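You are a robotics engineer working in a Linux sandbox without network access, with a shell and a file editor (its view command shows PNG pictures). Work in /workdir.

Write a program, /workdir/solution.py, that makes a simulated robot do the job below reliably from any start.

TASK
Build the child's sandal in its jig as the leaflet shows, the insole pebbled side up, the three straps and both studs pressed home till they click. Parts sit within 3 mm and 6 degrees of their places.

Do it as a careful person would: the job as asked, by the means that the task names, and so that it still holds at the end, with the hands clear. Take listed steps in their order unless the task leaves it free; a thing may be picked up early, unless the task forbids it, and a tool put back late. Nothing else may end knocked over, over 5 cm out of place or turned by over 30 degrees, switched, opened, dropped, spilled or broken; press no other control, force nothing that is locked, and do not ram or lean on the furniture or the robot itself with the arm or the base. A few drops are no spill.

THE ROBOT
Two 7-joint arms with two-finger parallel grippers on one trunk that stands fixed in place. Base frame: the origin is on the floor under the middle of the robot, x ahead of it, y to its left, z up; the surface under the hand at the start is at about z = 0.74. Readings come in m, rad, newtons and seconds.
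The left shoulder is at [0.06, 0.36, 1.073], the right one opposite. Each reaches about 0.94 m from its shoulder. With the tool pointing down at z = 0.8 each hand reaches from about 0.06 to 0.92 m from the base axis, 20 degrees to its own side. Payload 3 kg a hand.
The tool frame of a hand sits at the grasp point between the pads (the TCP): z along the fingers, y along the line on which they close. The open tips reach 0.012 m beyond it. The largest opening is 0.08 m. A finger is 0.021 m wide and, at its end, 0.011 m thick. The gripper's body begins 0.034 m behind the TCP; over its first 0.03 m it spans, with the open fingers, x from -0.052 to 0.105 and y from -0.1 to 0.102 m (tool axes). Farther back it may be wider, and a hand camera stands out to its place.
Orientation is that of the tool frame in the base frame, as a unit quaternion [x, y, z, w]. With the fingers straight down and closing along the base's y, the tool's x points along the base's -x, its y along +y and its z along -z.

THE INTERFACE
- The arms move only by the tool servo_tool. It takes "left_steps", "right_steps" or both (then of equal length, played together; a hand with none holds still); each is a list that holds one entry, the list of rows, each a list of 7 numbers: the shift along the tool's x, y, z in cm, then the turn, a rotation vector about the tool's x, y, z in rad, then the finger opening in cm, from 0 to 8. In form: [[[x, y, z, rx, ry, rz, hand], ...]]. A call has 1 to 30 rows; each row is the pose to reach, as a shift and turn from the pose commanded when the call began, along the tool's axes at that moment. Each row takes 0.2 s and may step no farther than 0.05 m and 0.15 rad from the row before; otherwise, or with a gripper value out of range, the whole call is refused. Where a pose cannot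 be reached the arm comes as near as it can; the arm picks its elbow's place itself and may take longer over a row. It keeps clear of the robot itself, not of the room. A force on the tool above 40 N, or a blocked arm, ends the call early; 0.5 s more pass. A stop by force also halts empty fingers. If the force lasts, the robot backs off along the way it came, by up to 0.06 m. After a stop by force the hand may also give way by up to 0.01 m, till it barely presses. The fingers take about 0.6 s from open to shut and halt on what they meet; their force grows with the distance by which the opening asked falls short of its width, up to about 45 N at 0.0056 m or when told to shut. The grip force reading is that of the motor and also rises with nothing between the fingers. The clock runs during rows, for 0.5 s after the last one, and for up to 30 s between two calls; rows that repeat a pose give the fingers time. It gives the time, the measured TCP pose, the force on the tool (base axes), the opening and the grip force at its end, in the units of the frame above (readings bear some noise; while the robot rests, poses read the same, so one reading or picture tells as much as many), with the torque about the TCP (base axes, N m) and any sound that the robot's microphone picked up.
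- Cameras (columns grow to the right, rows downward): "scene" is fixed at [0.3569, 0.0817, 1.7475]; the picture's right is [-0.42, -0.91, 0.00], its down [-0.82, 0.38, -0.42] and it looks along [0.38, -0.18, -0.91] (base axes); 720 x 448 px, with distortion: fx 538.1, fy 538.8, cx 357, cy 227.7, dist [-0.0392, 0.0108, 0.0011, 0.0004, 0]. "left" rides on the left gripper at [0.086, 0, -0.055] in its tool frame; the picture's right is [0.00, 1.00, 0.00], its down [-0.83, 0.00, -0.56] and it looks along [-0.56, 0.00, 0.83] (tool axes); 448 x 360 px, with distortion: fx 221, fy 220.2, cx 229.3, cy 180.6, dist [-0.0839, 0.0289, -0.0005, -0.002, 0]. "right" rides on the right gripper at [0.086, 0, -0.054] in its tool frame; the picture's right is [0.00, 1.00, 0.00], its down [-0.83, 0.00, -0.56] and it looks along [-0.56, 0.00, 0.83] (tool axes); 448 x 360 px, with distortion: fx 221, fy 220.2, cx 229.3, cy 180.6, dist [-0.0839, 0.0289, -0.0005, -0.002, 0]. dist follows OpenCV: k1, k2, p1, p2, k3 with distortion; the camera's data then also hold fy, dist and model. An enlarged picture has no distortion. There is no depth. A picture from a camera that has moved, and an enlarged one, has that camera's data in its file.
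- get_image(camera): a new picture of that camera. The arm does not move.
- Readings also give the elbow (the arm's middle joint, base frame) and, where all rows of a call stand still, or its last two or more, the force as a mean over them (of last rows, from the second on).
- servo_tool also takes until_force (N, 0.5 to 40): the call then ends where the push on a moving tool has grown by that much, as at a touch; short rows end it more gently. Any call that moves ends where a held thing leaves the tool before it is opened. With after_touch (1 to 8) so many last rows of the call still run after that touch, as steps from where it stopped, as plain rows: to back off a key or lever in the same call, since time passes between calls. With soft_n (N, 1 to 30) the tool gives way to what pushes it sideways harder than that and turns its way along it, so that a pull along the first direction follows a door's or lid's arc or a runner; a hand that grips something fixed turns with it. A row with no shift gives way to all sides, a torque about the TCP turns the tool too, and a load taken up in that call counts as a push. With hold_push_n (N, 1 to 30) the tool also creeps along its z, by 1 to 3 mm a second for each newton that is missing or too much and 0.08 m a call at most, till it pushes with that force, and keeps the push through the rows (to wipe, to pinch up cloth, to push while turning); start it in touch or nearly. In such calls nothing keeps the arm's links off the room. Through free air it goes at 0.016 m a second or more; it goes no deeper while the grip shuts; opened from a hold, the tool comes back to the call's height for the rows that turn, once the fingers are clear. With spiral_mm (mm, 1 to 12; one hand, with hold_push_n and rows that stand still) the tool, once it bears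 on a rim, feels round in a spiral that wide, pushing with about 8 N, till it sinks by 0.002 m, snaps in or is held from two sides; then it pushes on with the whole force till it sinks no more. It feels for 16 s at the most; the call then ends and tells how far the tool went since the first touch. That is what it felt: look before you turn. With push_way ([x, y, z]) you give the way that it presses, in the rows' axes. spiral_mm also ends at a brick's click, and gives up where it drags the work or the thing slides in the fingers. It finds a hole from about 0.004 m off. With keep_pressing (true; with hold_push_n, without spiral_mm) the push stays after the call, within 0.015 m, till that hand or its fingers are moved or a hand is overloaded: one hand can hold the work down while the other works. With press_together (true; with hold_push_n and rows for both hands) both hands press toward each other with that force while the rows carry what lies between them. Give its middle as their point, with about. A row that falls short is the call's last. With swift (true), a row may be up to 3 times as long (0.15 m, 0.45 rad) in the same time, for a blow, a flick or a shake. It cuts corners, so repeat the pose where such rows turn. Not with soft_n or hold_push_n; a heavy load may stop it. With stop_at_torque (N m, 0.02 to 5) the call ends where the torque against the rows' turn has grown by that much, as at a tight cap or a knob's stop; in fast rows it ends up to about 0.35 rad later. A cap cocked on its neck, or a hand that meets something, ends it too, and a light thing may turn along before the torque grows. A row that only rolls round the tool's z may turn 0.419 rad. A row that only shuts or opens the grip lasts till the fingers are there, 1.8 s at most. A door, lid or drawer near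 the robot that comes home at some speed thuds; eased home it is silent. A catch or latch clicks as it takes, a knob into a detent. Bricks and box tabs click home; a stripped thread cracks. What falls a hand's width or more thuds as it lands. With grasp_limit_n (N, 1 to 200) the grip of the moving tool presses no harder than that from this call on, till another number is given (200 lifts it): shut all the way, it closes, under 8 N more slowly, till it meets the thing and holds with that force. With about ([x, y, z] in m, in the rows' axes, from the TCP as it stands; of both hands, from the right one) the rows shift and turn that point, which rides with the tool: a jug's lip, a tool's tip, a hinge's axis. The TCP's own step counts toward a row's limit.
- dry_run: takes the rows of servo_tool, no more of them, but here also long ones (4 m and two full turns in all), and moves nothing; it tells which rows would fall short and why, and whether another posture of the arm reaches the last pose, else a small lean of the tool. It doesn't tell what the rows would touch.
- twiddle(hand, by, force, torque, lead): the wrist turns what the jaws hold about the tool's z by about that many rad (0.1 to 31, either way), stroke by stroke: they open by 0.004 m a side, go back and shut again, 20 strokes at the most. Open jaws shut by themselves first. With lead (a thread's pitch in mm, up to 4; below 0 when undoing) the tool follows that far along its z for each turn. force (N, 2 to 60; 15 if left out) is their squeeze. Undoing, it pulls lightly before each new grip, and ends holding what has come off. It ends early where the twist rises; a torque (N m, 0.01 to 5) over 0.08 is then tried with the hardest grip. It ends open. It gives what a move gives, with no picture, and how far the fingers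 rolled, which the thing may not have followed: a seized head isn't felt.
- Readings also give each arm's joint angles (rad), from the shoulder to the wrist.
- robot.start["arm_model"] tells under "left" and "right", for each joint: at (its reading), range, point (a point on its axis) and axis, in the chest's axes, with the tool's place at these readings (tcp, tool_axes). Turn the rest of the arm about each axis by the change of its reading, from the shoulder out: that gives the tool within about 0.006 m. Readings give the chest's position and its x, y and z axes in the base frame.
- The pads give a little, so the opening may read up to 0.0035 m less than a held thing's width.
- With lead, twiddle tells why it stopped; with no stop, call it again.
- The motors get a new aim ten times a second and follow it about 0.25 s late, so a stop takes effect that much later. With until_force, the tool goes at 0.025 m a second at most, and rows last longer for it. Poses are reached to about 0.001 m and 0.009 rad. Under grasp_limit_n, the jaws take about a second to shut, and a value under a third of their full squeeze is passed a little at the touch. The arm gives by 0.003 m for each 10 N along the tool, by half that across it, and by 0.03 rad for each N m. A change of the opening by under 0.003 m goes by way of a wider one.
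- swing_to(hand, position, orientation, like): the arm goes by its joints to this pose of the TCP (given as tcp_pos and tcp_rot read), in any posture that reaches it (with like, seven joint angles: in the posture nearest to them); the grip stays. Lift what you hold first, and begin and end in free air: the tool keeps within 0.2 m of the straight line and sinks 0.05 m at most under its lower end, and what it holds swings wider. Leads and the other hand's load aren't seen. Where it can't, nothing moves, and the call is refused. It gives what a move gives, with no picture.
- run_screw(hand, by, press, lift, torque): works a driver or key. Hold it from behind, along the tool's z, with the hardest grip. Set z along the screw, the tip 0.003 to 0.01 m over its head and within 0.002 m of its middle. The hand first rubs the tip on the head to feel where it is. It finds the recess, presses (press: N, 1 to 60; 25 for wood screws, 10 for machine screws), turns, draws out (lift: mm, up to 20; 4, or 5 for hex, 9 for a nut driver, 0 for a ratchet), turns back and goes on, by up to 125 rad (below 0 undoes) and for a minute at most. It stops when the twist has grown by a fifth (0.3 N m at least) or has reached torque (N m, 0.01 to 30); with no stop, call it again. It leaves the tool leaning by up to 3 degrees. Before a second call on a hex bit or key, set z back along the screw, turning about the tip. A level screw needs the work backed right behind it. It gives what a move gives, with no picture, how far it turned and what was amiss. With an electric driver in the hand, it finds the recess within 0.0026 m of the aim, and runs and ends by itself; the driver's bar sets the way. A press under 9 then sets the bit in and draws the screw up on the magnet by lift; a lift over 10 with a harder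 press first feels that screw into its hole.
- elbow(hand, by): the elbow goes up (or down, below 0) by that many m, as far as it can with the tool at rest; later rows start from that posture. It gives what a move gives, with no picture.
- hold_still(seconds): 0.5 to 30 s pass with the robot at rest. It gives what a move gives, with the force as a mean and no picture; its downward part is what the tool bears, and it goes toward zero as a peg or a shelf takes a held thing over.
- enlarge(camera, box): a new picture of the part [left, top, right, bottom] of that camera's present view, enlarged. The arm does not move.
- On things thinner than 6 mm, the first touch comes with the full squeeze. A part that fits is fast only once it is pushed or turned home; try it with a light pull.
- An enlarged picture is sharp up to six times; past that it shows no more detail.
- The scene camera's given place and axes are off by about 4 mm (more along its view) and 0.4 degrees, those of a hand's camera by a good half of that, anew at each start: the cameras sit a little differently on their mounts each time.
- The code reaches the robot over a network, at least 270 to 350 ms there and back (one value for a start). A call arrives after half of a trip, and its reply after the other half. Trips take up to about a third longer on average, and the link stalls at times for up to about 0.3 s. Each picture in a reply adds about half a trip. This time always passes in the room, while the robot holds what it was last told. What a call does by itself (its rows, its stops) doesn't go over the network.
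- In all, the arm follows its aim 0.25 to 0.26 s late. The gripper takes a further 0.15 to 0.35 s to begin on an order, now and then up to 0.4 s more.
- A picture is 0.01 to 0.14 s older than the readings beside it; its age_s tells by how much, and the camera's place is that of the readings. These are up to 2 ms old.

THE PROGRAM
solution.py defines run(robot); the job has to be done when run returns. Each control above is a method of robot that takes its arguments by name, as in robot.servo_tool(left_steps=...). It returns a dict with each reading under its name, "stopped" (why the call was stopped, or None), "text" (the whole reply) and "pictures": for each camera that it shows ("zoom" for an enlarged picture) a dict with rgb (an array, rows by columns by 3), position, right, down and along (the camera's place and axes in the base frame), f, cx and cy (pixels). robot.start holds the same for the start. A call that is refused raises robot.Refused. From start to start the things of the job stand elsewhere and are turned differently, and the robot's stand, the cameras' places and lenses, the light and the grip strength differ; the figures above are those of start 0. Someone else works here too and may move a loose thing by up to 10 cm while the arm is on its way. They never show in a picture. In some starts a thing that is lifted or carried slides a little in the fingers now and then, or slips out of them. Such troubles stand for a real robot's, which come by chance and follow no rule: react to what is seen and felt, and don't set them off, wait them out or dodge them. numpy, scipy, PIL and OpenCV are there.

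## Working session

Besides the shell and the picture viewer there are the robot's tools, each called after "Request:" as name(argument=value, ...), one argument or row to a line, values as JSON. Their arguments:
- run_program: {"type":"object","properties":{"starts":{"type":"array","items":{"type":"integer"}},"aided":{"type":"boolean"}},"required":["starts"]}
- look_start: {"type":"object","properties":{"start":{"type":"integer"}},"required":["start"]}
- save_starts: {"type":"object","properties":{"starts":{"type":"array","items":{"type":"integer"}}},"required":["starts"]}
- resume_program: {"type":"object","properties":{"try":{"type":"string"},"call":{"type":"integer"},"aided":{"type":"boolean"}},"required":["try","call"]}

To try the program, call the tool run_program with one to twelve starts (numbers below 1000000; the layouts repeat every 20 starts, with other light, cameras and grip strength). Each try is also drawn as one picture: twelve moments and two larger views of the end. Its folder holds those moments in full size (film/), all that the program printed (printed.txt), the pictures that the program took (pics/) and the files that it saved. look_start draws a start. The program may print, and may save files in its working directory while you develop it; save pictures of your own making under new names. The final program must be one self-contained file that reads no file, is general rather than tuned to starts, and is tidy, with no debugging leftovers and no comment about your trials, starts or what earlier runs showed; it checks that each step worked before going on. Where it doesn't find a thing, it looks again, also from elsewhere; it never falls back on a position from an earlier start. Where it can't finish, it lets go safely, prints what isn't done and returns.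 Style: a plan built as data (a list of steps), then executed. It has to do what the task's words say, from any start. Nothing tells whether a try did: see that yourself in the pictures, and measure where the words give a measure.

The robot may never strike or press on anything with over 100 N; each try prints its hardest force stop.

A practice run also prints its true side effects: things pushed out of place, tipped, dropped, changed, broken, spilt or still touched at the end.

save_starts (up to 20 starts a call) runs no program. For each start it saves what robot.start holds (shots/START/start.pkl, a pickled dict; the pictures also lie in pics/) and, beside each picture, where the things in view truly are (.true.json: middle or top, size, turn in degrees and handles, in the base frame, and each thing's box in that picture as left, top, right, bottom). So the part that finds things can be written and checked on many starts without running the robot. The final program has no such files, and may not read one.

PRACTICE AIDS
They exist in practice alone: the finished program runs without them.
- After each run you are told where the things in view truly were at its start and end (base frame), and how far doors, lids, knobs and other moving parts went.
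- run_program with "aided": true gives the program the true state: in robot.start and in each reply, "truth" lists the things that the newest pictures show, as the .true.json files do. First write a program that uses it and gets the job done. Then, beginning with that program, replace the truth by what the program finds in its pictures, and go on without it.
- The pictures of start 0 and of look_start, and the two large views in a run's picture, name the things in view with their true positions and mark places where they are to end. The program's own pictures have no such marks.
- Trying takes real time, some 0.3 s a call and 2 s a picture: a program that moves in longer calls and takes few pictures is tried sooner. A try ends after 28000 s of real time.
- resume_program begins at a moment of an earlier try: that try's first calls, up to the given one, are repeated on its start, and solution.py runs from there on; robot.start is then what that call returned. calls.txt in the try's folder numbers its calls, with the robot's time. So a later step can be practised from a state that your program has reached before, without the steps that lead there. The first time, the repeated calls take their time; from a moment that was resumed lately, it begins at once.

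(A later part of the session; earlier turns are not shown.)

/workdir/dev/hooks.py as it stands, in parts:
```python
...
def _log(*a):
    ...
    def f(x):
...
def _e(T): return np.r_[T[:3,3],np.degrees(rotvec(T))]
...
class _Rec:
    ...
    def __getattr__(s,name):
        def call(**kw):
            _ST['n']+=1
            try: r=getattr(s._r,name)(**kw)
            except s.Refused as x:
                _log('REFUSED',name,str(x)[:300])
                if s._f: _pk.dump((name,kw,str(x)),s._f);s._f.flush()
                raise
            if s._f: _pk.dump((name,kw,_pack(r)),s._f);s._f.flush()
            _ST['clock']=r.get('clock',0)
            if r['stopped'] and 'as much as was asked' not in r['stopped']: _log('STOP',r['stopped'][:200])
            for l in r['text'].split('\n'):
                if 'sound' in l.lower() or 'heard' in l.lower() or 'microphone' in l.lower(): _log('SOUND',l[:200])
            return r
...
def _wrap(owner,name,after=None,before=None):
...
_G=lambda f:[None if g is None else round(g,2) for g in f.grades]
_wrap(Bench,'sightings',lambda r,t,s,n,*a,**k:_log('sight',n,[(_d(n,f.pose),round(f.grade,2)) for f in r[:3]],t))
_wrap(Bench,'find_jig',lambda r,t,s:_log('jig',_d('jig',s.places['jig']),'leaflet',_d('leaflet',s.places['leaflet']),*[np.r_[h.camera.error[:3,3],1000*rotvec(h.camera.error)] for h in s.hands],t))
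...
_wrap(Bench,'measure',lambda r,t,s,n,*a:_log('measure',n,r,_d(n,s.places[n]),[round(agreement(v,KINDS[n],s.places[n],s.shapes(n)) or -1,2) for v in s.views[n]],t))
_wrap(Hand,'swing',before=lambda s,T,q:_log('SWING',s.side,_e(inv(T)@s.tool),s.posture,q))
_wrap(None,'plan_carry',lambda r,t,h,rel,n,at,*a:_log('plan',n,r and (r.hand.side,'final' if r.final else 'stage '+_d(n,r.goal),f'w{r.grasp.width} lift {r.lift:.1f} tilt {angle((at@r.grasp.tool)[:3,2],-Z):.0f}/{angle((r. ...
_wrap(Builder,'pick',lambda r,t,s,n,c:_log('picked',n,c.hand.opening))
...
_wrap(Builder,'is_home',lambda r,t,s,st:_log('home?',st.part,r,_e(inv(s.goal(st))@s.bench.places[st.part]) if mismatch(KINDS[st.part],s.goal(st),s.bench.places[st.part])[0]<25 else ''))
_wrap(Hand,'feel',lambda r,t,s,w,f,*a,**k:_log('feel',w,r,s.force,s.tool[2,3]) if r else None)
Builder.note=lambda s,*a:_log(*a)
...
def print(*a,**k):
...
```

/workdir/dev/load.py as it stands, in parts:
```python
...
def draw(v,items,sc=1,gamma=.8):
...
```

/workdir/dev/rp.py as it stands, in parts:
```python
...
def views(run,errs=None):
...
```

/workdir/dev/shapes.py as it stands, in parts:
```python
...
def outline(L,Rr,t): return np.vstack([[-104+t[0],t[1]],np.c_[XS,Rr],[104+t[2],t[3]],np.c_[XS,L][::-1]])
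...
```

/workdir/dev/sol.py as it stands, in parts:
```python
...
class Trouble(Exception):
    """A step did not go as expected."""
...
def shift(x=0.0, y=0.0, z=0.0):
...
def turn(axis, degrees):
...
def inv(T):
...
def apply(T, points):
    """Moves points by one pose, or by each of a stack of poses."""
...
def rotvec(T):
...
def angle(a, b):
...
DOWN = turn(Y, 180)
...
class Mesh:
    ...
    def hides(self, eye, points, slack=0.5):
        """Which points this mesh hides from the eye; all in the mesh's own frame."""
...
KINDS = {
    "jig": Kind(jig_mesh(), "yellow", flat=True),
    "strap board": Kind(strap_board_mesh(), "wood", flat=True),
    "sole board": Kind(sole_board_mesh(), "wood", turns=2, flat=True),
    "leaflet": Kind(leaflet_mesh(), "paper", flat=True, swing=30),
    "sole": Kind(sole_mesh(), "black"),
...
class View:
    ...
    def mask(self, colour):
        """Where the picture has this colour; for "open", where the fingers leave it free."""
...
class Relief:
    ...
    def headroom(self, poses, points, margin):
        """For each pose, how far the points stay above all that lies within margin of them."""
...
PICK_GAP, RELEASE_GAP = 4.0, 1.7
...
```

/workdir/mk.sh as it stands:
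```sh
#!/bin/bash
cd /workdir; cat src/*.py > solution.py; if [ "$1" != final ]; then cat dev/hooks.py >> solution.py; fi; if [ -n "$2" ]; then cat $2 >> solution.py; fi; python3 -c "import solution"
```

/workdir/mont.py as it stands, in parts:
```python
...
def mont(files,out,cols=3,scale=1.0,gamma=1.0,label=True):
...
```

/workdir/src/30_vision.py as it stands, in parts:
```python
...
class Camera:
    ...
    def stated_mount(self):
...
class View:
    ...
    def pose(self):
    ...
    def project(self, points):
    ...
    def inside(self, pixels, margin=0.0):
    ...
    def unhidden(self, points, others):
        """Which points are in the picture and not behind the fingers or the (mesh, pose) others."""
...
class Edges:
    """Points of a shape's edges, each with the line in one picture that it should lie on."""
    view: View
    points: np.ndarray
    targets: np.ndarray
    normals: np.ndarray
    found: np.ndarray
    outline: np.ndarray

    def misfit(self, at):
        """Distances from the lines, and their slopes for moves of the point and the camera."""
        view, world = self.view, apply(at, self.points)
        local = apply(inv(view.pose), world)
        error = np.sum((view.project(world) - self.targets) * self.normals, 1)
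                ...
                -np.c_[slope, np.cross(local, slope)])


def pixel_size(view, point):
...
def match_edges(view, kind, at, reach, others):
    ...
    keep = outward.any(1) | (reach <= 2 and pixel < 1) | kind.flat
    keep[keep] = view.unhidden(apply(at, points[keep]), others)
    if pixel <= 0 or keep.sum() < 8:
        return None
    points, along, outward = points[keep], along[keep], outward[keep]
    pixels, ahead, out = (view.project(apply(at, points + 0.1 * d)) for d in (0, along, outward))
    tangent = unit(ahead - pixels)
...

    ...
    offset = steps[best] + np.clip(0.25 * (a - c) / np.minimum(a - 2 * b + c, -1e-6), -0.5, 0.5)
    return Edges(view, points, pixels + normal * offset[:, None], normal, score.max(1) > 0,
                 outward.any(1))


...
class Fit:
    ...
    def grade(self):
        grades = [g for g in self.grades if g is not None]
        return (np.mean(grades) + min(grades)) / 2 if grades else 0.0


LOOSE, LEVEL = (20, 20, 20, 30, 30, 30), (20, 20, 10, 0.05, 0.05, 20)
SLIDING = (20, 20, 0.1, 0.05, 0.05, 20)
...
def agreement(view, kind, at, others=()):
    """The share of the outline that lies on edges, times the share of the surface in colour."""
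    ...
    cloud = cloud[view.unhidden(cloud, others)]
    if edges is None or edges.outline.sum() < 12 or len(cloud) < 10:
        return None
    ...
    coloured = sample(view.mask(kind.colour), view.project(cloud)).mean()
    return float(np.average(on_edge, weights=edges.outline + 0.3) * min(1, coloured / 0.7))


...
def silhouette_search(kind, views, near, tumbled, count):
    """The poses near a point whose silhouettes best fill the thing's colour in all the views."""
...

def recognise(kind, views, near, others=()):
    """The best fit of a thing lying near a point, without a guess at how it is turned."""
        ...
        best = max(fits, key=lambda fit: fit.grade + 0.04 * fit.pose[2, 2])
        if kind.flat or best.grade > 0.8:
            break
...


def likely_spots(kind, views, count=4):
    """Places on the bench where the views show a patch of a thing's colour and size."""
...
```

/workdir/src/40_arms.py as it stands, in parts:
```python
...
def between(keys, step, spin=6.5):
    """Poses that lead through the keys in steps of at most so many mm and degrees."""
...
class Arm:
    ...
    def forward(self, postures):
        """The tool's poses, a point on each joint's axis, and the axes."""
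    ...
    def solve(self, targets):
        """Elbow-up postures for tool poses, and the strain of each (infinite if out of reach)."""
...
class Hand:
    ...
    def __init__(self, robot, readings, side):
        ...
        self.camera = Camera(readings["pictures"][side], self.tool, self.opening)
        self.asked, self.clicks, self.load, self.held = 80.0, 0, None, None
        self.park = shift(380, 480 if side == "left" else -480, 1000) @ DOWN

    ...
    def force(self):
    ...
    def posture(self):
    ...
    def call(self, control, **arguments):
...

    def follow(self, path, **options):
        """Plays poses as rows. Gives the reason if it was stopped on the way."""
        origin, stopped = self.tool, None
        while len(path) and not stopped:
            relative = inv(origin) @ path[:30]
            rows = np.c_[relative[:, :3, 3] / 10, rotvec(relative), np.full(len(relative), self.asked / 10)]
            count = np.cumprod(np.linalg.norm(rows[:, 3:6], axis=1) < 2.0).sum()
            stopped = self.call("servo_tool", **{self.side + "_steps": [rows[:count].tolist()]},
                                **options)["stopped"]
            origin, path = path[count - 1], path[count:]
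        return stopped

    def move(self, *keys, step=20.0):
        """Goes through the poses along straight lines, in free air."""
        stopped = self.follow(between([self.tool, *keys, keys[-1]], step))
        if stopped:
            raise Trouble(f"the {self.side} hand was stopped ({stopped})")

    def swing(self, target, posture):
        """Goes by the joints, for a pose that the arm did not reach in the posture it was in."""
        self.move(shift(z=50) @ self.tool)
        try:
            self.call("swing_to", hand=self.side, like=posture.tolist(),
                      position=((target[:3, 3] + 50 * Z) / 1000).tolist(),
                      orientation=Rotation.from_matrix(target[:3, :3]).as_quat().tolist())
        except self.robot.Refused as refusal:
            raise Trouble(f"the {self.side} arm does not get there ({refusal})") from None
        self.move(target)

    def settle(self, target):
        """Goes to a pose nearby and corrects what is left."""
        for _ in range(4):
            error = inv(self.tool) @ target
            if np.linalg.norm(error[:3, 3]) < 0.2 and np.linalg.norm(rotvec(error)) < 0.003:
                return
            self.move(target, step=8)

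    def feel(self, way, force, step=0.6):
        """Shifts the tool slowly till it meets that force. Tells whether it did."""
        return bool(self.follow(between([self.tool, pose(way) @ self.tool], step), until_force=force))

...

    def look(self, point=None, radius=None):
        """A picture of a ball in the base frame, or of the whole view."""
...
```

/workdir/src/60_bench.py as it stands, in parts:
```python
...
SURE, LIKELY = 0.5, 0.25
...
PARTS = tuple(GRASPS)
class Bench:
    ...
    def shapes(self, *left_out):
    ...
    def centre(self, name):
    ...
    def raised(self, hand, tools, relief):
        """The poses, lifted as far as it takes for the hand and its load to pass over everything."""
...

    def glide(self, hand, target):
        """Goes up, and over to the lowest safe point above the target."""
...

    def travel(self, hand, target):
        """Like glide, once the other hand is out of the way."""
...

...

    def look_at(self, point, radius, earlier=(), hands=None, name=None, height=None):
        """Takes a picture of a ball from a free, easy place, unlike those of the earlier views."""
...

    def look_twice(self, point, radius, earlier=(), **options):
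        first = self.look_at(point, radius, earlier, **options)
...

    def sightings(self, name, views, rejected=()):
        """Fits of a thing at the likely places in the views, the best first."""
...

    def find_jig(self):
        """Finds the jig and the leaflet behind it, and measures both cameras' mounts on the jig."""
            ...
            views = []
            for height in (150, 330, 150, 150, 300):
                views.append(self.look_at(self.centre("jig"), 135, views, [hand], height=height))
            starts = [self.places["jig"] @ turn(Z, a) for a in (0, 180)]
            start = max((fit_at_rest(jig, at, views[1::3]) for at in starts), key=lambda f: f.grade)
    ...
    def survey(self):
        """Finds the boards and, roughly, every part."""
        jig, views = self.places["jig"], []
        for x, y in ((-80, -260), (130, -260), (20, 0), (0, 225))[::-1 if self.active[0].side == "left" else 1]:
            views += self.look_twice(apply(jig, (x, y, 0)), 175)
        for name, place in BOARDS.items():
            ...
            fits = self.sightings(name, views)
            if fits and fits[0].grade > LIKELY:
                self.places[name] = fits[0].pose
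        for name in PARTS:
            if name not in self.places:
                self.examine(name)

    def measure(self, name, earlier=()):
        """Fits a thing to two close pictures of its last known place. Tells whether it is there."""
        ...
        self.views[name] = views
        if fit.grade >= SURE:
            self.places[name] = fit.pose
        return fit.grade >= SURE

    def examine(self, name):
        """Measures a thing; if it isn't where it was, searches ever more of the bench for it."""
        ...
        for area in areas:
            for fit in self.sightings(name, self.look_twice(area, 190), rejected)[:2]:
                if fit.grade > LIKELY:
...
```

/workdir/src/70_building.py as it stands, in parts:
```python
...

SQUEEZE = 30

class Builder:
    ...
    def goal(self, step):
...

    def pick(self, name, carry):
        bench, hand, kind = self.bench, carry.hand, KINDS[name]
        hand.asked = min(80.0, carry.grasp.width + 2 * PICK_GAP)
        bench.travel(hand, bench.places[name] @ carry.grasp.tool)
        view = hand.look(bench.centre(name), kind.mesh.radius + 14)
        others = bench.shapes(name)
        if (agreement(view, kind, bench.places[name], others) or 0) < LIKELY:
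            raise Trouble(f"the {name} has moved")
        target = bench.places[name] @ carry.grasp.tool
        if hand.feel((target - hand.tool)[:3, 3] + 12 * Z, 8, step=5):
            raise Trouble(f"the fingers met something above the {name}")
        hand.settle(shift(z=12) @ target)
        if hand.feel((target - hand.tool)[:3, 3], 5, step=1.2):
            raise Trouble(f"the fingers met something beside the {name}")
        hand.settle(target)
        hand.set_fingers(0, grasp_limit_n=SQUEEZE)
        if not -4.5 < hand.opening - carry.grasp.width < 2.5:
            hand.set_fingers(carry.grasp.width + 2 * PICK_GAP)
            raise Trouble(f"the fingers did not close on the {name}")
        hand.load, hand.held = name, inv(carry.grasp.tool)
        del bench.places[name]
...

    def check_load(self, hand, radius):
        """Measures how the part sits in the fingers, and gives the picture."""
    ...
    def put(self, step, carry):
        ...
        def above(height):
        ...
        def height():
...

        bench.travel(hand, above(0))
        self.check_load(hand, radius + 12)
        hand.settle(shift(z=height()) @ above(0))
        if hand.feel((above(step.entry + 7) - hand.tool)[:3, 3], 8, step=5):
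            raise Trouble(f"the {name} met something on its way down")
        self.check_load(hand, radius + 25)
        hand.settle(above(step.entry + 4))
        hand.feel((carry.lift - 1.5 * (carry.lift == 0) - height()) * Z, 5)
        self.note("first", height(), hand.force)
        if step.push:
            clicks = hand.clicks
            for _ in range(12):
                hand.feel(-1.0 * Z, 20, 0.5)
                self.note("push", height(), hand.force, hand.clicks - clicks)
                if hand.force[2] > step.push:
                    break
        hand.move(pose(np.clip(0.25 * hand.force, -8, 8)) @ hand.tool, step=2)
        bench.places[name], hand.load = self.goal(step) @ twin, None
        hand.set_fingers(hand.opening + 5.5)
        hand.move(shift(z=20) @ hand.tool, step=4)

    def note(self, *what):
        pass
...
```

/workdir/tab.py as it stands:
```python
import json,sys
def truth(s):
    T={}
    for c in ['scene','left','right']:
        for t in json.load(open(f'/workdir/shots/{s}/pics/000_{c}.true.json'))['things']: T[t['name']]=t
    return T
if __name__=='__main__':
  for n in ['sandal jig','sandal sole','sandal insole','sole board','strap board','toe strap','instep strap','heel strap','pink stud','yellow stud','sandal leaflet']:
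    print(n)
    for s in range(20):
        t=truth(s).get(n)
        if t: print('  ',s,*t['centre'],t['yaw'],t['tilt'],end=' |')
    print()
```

View /workdir/pics/m.png

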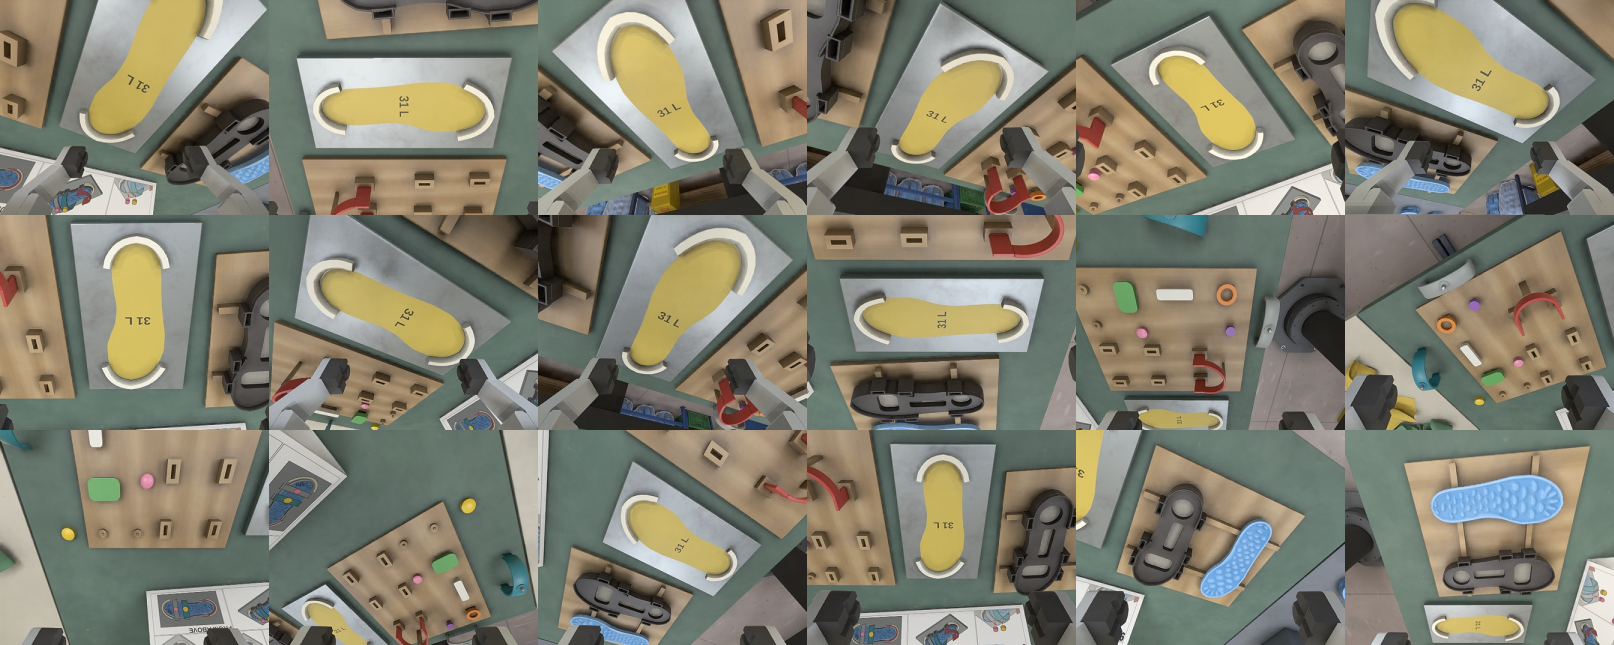

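```bash
cd /workdir; python3 - <<'E'
p='src/30_vision.py';s=open(p).read()
s=s.replace('''    outline: np.ndarray

    def misfit''','''    outline: np.ndarray
    share: float

    def misfit''')
s=s.replace('''    keep[keep] = view.unhidden(apply(at, points[keep]), others)
    if pixel <= 0 or keep.sum() < 8:
        return None
''','''    keep[keep] = view.unhidden(apply(at, points[keep]), others)
    if pixel <= 0 or keep.sum() < 8:
        return None
    share = outward[keep].any(1).sum() / max(outward.any(1).sum(), 1)
''')
s=s.replace('''score.max(1) > 0,
                 outward.any(1))''','''score.max(1) > 0,
                 outward.any(1), share)''')
s=s.replace('''        grades = [g for g in self.grades if g is not None]
        return (np.mean(grades) + min(grades)) / 2 if grades else 0.0
''','''        grades = [g for g in self.grades if g is not None]
        if len(grades) < min(2, len(self.grades)):
            return sum(grades) / 3
        return (np.mean(grades) + min(grades)) / 2
''')
s=s.replace('''    if edges is None or edges.outline.sum() < 12 or len(cloud) < 10:''','''    if edges is None or edges.outline.sum() < 12 or edges.share < 0.2 or len(cloud) < 10:''')
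s=s.replace('''    return float(np.average(on_edge, weights=edges.outline + 0.3) * min(1, coloured / 0.7))''','''    return float(np.average(on_edge, weights=edges.outline + 0.3) * min(1, coloured / 0.7)
                 * min(1, 0.4 + 1.5 * edges.share))''')
s=s.replace("def likely_spots(kind, views, count=4):","def likely_spots(kind, views, count=8):")
open(p,'w').write(s)

p='src/40_arms.py';s=open(p).read()
a=s.index('    def follow(self');b=s.index('    def look(self')
s=s[:a]+'''    def follow(self, path, **options):
        """Plays poses as rows. Gives the reason if it was stopped on the way."""
        while len(path):
            relative = inv(self.aim) @ path[:30]
            rows = np.c_[relative[:, :3, 3] / 10, rotvec(relative), np.full(len(relative), self.asked / 10)]
            count = np.cumprod(np.linalg.norm(rows[:, 3:6], axis=1) < 2.0).sum()
            stopped = self.call("servo_tool", **{self.side + "_steps": [rows[:count].tolist()]},
                                **options)["stopped"]
            if stopped:
                way = between([self.aim, *path[:count]], 0.1)
                self.aim = way[np.linalg.norm((way - self.tool)[:, :3, 3], axis=1).argmin()]
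                return stopped
            self.aim, path = path[count - 1], path[count:]
        return None

    def move(self, *keys, step=20.0):
        """Goes through the poses along straight lines, in free air."""
        stopped = self.follow(between([self.aim, *keys], step))
        if stopped:
            raise Trouble(f"the {self.side} hand was stopped ({stopped})")

    def swing(self, target, posture):
        """Goes by the joints, so that the arm ends in a known posture. Tells whether it could."""
        try:
            stopped = self.call("swing_to", hand=self.side, like=posture.tolist(),
                                position=(target[:3, 3] / 1000).tolist(),
                                orientation=Rotation.from_matrix(target[:3, :3]).as_quat().tolist())["stopped"]
        except self.robot.Refused:
            return False
        self.aim = self.tool if stopped else target
        if stopped:
            raise Trouble(f"the {self.side} hand was stopped ({stopped})")
        return True

    def line_up(self, target):
        """Goes to a pose nearby, and again till the joints' coarse steps leave it right above it."""
        self.move(target, step=4)
        for _ in range(4):
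            error = (self.tool - target)[:3, 3] * (1, 1, 0)
            if np.linalg.norm(error) < 0.4:
                return
            self.move(pose(-0.6 * error) @ self.aim)

    def feel(self, target, force, step=0.6):
        """Goes slowly toward a pose till it meets that force. Tells whether it did."""
        return bool(self.follow(between([self.aim, target], step), until_force=force))

    def set_fingers(self, opening, **options):
        self.asked = float(np.clip(opening, 0, 80))
        self.follow(np.array([self.aim] * 2), **options)

'''+s[b:]
s=s.replace("self.asked, self.clicks, self.load, self.held = 80.0, 0, None, None","self.aim, self.asked = self.tool, 80.0\n        self.clicks, self.load, self.held = 0, None, None")
s=s.replace("shift(380, 480 if side == \"left\" else -480, 1000)","shift(420, 430 if side == \"left\" else -430, 1000)")
open(p,'w').write(s)

p='src/60_bench.py';s=open(p).read()
a=s.index('    def glide(self');b=s.index('    def travel(self')
s=s[:a]+'''    def glide(self, hand, target, detour=True):
        """Goes up, and over to the lowest safe point above the target."""
        relief = self.relief()
        start, end = self.raised(hand, np.array([hand.aim, target]), relief)
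        postures = hand.arm.solve(np.array([start, end]))[0]
        if np.abs(postures[0] - hand.posture).max() > 0.6:
            postures[0] = hand.posture
        path = hand.arm.forward(np.linspace(*postures, 40))[0]
        extra = max(0, (self.raised(hand, path, relief) - path)[:, 2, 3].max() - 4)
        if extra > 70 and detour:
            self.glide(hand, hand.halfway, False)
            return self.glide(hand, target, False)
        start, high = shift(z=extra) @ start, shift(z=extra) @ end
        if start[2, 3] > hand.aim[2, 3] + 3:
            hand.move(start, step=25)
        if not hand.swing(high, postures[1]):
            if detour:
                self.glide(hand, hand.halfway, False)
                return self.glide(hand, target, False)
            hand.move(*(shift(z=extra + 10) @ path[::3]), high, step=30)
        if extra > 3 and hand.feel(end, 10, 5):
            raise Trouble(f"the {hand.side} hand met something")

'''+s[b:]
a=s.index('    def look_at(self');b=s.index('    def look_twice(self')
s=s[:a]+'''    def look_at(self, point, radius, earlier=(), hands=None, name=None, distance=None, pitch=0):
        """Takes a picture of a ball from a free, easy place, unlike those of the earlier views."""
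        distance, relief, choices = distance or 160 + radius, self.relief(), []
        marks = apply(self.places[name], KINDS[name].mesh.cloud[:25]) if name else point[None]
        slants = np.array([33, 22, 44, 54])
        for hand in hands or self.hands:
            mount = hand.camera.stated_mount[:3, 3]
            tools = np.array([pose(point) @ turn(Z, azimuth) @ DOWN @ turn(Y, pitch)
                              @ pose(apply(turn(Y, -slant), -distance * Z) - mount)
                              for azimuth in range(0, 360, 30) for slant in slants])
            tools = self.raised(hand, tools, relief)
            postures, strain = hand.arm.solve(tools)
            eyes = apply(tools, mount[None])[:, 0]
            cost = strain + 3 * np.linalg.norm(eyes - point, axis=1) / distance
            cost += np.tile(np.abs(slants - 33) / 12, 12) + 1.5 * (hand not in self.active)
            cost += 0.25 * np.abs(postures - hand.posture).max(1)
            for view in earlier:
                cost += np.clip(90 - angle(tools[:, :3, 1], view.tool[:3, 1]), 0, 90) / 22
            for k in np.argsort(cost)[:12]:
                hidden = np.zeros(len(marks), bool)
                for mesh, at in self.shapes(name) if name else ():
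                    hidden |= mesh.hides(apply(inv(at), eyes[k]), apply(inv(at), marks), 1.5)
                choices.append((cost[k] + 5 * hidden.mean(), hand, tools[k]))
        cost, hand, tool = min(choices, key=lambda choice: choice[0])
        if not np.isfinite(cost):
            raise Trouble("no hand can get a view of that place")
        self.travel(hand, tool)
        if hand.asked < 70 and radius > 40:
            hand.set_fingers(80)
        return hand.look(point, radius)

'''+s[b:]
a=s.index('    def sightings(self');b=s.index('    def find_jig(self')
s=s[:a]+'''    def supported(self, name, at, relief):
        """Whether a thing at this pose rests on something, and not inside the table."""
        points = KINDS[name].mesh.points
        return (apply(at, points)[:, 2].min() > self.table - 3
                and relief.headroom(at[None], np.vstack([points, KINDS[name].mesh.cloud]), 3)[0] < 4)

    def sightings(self, name, views, rejected=()):
        """Fits of a thing at the likely places in the views, the best first."""
        kind, others, relief = KINDS[name], self.shapes(name), self.relief(name)
        guesses, fits = [], []
        for spot in likely_spots(kind, views):
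            showing = [v for v in views if v.inside(v.project(spot), 10)
                       and v.unhidden(spot[None], ())[0]]
            showing = sorted(showing, key=lambda view: pixel_size(view, spot))[:3]
            if showing and all(np.linalg.norm((spot - r)[:2]) > 20 for r in rejected):
                score = silhouette_search(kind, showing, spot, False, 1)[0][0]
                guesses.append((score * min(1, 0.7 * len(showing)), spot, showing))
        for _, spot, showing in sorted(guesses, key=lambda guess: -guess[0])[:4]:
            fit = recognise(kind, showing, spot, others, enough=0.6)
            if self.supported(name, fit.pose, relief):
                fits.append(fit)
                if fit.grade > 0.6:
                    break
        return sorted(fits, key=lambda fit: -fit.grade)

'''+s[b:]
s=s.replace('''            for height in (150, 330, 150, 150, 300):
                views.append(self.look_at(self.centre("jig"), 135, views, [hand], height=height))
''','''            for distance, pitch in ((190, 0), (370, 0), (190, 38), (190, -8), (330, 38), (190, 38)):
                views.append(self.look_at(self.centre("jig"), 135, views[-2:], [hand], None, distance, pitch))
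''')
s=s.replace("views += self.look_twice(apply(jig, (x, y, 0)), 175)","views += self.look_twice(apply(jig, (x, y, 0)), 230, distance=320)")
s=s.replace("self.look_twice(area, 190)","self.look_twice(area, 220, distance=300)")
s=s.replace('''            if fits and fits[0].grade > LIKELY:
                self.places[name] = fits[0].pose
        for name in PARTS:
            if name not in self.places:
                self.examine(name)
''','''            if fits and fits[0].grade > LIKELY:
                self.places[name] = fits[0].pose
            if not fits or fits[0].grade < 0.6:
                doubtful.append(name)
        for name in doubtful:
            self.examine(name)
''').replace("jig, views = self.places[\"jig\"], []\n        for x, y in ((-80","jig, views, doubtful = self.places[\"jig\"], [], []\n        for x, y in ((-80")
s=s.replace('''        if fit.grade >= SURE:
            self.places[name] = fit.pose
        return fit.grade >= SURE
''','''        there = fit.grade >= SURE and self.supported(name, fit.pose, self.relief(name))
        if there:
            self.places[name] = fit.pose
        return there
''')
open(p,'w').write(s)
p='src/30_vision.py';s=open(p).read()
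s=s.replace("def recognise(kind, views, near, others=()):","def recognise(kind, views, near, others=(), enough=0.75):").replace("best.grade > 0.8:","best.grade > enough:")
open(p,'w').write(s)
p='src/40_arms.py';s=open(p).read()
s=s.replace('''        self.park = shift(420, 430 if side == "left" else -430, 1000) @ DOWN
''','''        outward = 1 if side == "left" else -1
        self.park = shift(420, 430 * outward, 1000) @ DOWN
        self.halfway = shift(560, 200 * outward, 950) @ DOWN
''')
open(p,'w').write(s)

p='src/70_building.py';s=open(p).read()
a=s.index('    def pick(self');b=s.index('    def check_load(self')
s=s[:a]+'''    def pick(self, name, carry):
        bench, hand, kind = self.bench, carry.hand, KINDS[name]
        target = bench.places[name] @ carry.grasp.tool
        bench.travel(hand, target)
        hand.set_fingers(carry.grasp.width + 2 * PICK_GAP)
        view = hand.look(bench.centre(name), kind.mesh.radius + 14)
        others = bench.shapes(name)
        if (agreement(view, kind, bench.places[name], others) or 0) < LIKELY:
            raise Trouble(f"the {name} has moved")
        if hand.feel(shift(z=12) @ target, 8, step=5) or hand.feel(target, 6, step=1.5):
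            raise Trouble(f"the fingers met something by the {name}")
        hand.set_fingers(0, grasp_limit_n=SQUEEZE)
        if not -4.5 < hand.opening - carry.grasp.width < 2.5:
            hand.set_fingers(carry.grasp.width + 2 * PICK_GAP)
            raise Trouble(f"the fingers did not close on the {name}")
        hand.load, hand.held = name, inv(hand.tool) @ bench.places.pop(name)
        hand.held[1, 3] += (inv(target) @ hand.tool)[1, 3]
        hand.move(shift(z=15) @ hand.aim, step=4)

'''+s[b:]
a=s.index('        bench.travel(hand, above(0))');b=s.index('    def note(self')
s=s[:a]+'''        bench.travel(hand, above(0))
        self.check_load(hand, radius + 12)
        if hand.feel(above(step.entry + 7), 8, step=5):
            raise Trouble(f"the {name} met something on its way down")
        self.check_load(hand, radius + 25)
        hand.line_up(above(step.entry + 2))
        hand.feel(shift(z=carry.lift - 1.5 * (carry.lift == 0) - step.entry - 2) @ hand.aim, 8)
        self.note("first", height(), hand.force)
        if step.push:
            clicks = hand.clicks
            for _ in range(12):
                hand.move(shift(z=-1) @ hand.aim, step=0.5)
                self.note("push", height(), hand.force, hand.clicks - clicks)
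                if hand.force[2] > step.push:
                    break
        hand.move(shift(z=np.clip(0.3 * hand.force[2], 0, 12)) @ hand.aim, step=2)
        bench.places[name], hand.load = self.goal(step) @ twin, None
        hand.set_fingers(hand.opening + 5.5)
        hand.move(shift(z=20) @ hand.aim, step=4)

'''+s[b:]
s=s.replace("SQUEEZE = 30","SQUEEZE = 40")
open(p,'w').write(s)
p='dev/hooks.py';s=open(p).read()
s=s.replace("_wrap(Hand,'swing',before=lambda s,T,q:_log('SWING',s.side,_e(inv(T)@s.tool),s.posture,q))\n","")
s=s.replace("_ST['clock']=r.get('clock',0)","_ST['clock']=r.get('clock',_ST['clock'])").replace("round(f.grade,2))","round(float(f.grade),2))")
s=s.replace("_log('feel',w,r,s.force,s.tool[2,3])","_log('felt',f,'at',(s.tool-w)[:3,3],s.force)")
open(p,'w').write(s)
E
./mk.sh
```

```text
(no output)
```

Request:
run_program(
  starts=[2],
  aided=true,
)

```text
start 2: the program ran to its end; ended at 173 s after 68 calls; force stops 0; side effects: none; picture: runs/011_start2/film.png
truly, at the start (base frame, m): sandal jig middle [0.665, 0.015, 0.751], turned -90.0 degrees; sandal sole middle [0.702, 0.18, 0.769], turned -86.0 degrees; heel ring middle [0.56, -0.295, 0.76], turned -90.0 degrees; heel core middle [0.55, -0.235, 0.76], turned -90.0 degrees; shank middle [0.64, -0.295, 0.76], turned -90.0 degrees; ball cushion middle [0.717, -0.29, 0.76], turned -90.0 degrees; sandal insole middle [0.693, 0.304, 0.762], turned -86.0 degrees; toe strap middle [0.492, -0.248, 0.766], turned -93.0 degrees; instep strap middle [0.629, -0.388, 0.774], turned -15.0 degrees; heel strap middle [0.586, -0.155, 0.779], turned -90.0 degrees; pink stud middle [0.707, -0.228, 0.754], turned -151.0 degrees; yellow stud middle [0.788, -0.362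, 0.746], turned 105.0 degrees; strap board middle [0.665, -0.205, 0.766], turned -90.0 degrees; sole board middle [0.698, 0.24, 0.749], turned -86.0 degrees; yellow duster middle [0.651, -0.574, 0.754]
truly, at the end (base frame, m): sandal jig middle [0.665, 0.015, 0.751], turned -90.0 degrees; sandal sole middle [0.702, 0.18, 0.769], turned -86.0 degrees; heel ring middle [0.56, -0.295, 0.76], turned -90.0 degrees; heel core middle [0.55, -0.235, 0.76], turned -90.0 degrees; shank middle [0.64, -0.295, 0.76], turned -90.0 degrees; ball cushion middle [0.717, -0.29, 0.76], turned -90.0 degrees; sandal insole middle [0.693, 0.304, 0.762], turned -86.0 degrees; toe strap middle [0.492, -0.248, 0.766], turned -93.0 degrees; instep strap middle [0.629, -0.388, 0.774], turned -15.0 degrees; heel strap middle [0.586, -0.155, 0.779], turned -90.0 degrees; pink stud middle [0.707, -0.228, 0.754], turned -151.0 degrees; yellow stud middle [0.788, -0.362, 0.746], turned 105.0 degrees; strap board middle [0.665, -0.205, 0.766], turned -90.0 degrees; sandal leaflet middle [0.993, -0.002, 0.873], turned -85.0 degrees; yellow-banded insole pair middle [0.544, 0.62, 0.749], turned -177.0 degrees; green buffing cloth middle [0.815, -0.582, 0.762]
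```

```bash
cd /workdir; cat runs/011_start2/dev.txt | cut -c1-200
```

```text
[4 4s] sight jig [('(664.4,13.2,751.4) y-0.3 t0.0', 0.63)] 1.59
[34 68s] jig (664.8,14.4,752.2) y-0.2 t0.0 leaflet (995.8,-4.1,872.5) y5.3 t0.0 [0.7,-1.9,0.3,-1.,0.9,-2.7] [-0.6,3.,2.9,-1.1,0.1,0.2] 8.91
[51 101s] sight sole [('(702.4,179.1,767.8) y4.0 t0.0', 0.55), ('(394.8,-62.3,751.9) y-14.6 t0.0', 0.16)] 22.81
[51 101s] sight insole [('(693.1,304.5,762.1) y4.6 t1.1', 0.75)] 1.62
[51 101s] sight cushion [('(716.2,-290.2,759.9) y-0.1 t0.0', 0.75)] 1.15
[51 101s] sight shank [('(780.7,-26.1,749.2) y-88.6 t137.4', 0.7)] 3.08
[51 101s] sight ring [('(558.6,-295.1,760.9) y4.1 t0.0', 0.65)] 0.57
[51 101s] sight core [('(548.9,-235.0,760.9) y22.4 t0.0', 0.79)] 0.50
[51 101s] sight toe strap [('(904.6,-175.6,782.1) y12.1 t104.6', 0.38)] 15.57
[51 101s] sight instep strap [('(627.3,-388.9,770.7) y75.0 t0.0', 0.79)] 1.29
[51 101s] sight heel strap [('(585.0,-155.3,780.0) y0.1 t0.0', 0.73)] 1.16
[51 101s] sight pink stud [('(705.9,-227.9,755.7) y18.6 t0.0', 0.78)] 0.55
[51 101s] sight yellow stud [('(787.5,-362.4,746.7) y24.1 t0.0', 0.75)] 0.54
[55 137s] measure sole True (701.7,179.8,768.5) y4.4 t0.0 [0.79, 0.74] 1.98
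[60 150s] measure toe strap False (904.6,-175.6,782.1) y12.1 t104.6 [0.21, 0.25] 4.91
[64 161s] measure toe strap False (904.6,-175.6,782.1) y12.1 t104.6 [0.14, 0.25] 5.57
[68 172s] sight toe strap [('(932.6,-63.3,769.6) y-42.7 t0.0', 0.39)] 12.75
[68 172s] .py", line 1389, in run
    builder.bench.survey()
    ~~~~~~~~~~~~~~~~~~~~^^
  File "solution.py", line 1433, in new
    t=_tm.process_time();r=old(*a,**k)
                           ~~~^^^^^^^^
  File "solution.py", line 1221, in survey
    self.examine(name)
    ~~~~~~~~~~~~^^^^^^
  File "solution.py", line 1250, in examine
    if self.measure(name):
       ~~~~~~~~~~~~^^^^^^
  File "solution.py", line 1433, in new
    t=_tm.process_time();r=old(*a,**k)
                           ~~~^^^^^^^^
  File "solution.py", line 1226, in measure
    views = self.look_twice(self.centre(name), kind.mesh.radius + 14, earlier, name=name)
  File "solution.py", line 1150, in look_twice
    first = self.look_at(point, radius, earlier, **options)
  File "solution.py", line 1143, in look_at
    raise Trouble("no hand can get a view of that place")
<run_path>.Trouble: no hand can get a view of that place

[68 172s] END real 183.01 cpu 89.85
```

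```bash
cd /workdir/dev; cat > t4.py <<'E'
from load import *
from rp import *
V,c=views('011');print(list(V))
ks=[k for k in V if 34<k<=51];vs=[V[k] for k in ks]
for n in('toe strap','shank','sole'): print(n,np.round(likely_spots(KINDS[n],vs)).tolist())
ims=[]
for v in vs:
    im=draw(v,[]);im[v.mask('grey')>0]=(255,0,255);ims.append(im)
mont(ims,'../pics/m.png',4,.85)
E
python3 t4.py
```

```text
[2, 4, 7, 9, 11, 15, 17, 19, 22, 24, 26, 30, 32, 34, 36, 38, 40, 42, 44, 46, 48, 51, 53, 55, 58, 60, 62, 64, 66, 68]
toe strap [[747.0, -457.0, 771.0], [534.0, -448.0, 771.0], [579.0, -40.0, 771.0], [537.0, 455.0, 771.0], [912.0, -190.0, 771.0], [630.0, -457.0, 771.0], [684.0, -700.0, 771.0], [678.0, 698.0, 771.0]]
shank [[768.0, -34.0, 752.0], [765.0, 62.0, 752.0], [561.0, 65.0, 752.0], [660.0, -34.0, 752.0], [564.0, -34.0, 752.0], [591.0, 626.0, 752.0], [642.0, 68.0, 752.0], [930.0, -202.0, 752.0]]
sole [[735.0, 194.0, 759.0], [891.0, 554.0, 759.0], [300.0, -22.0, 759.0], [300.0, 266.0, 759.0], [426.0, -562.0, 759.0], [945.0, -133.0, 759.0], [618.0, -700.0, 759.0], [804.0, -472.0, 759.0]]
```

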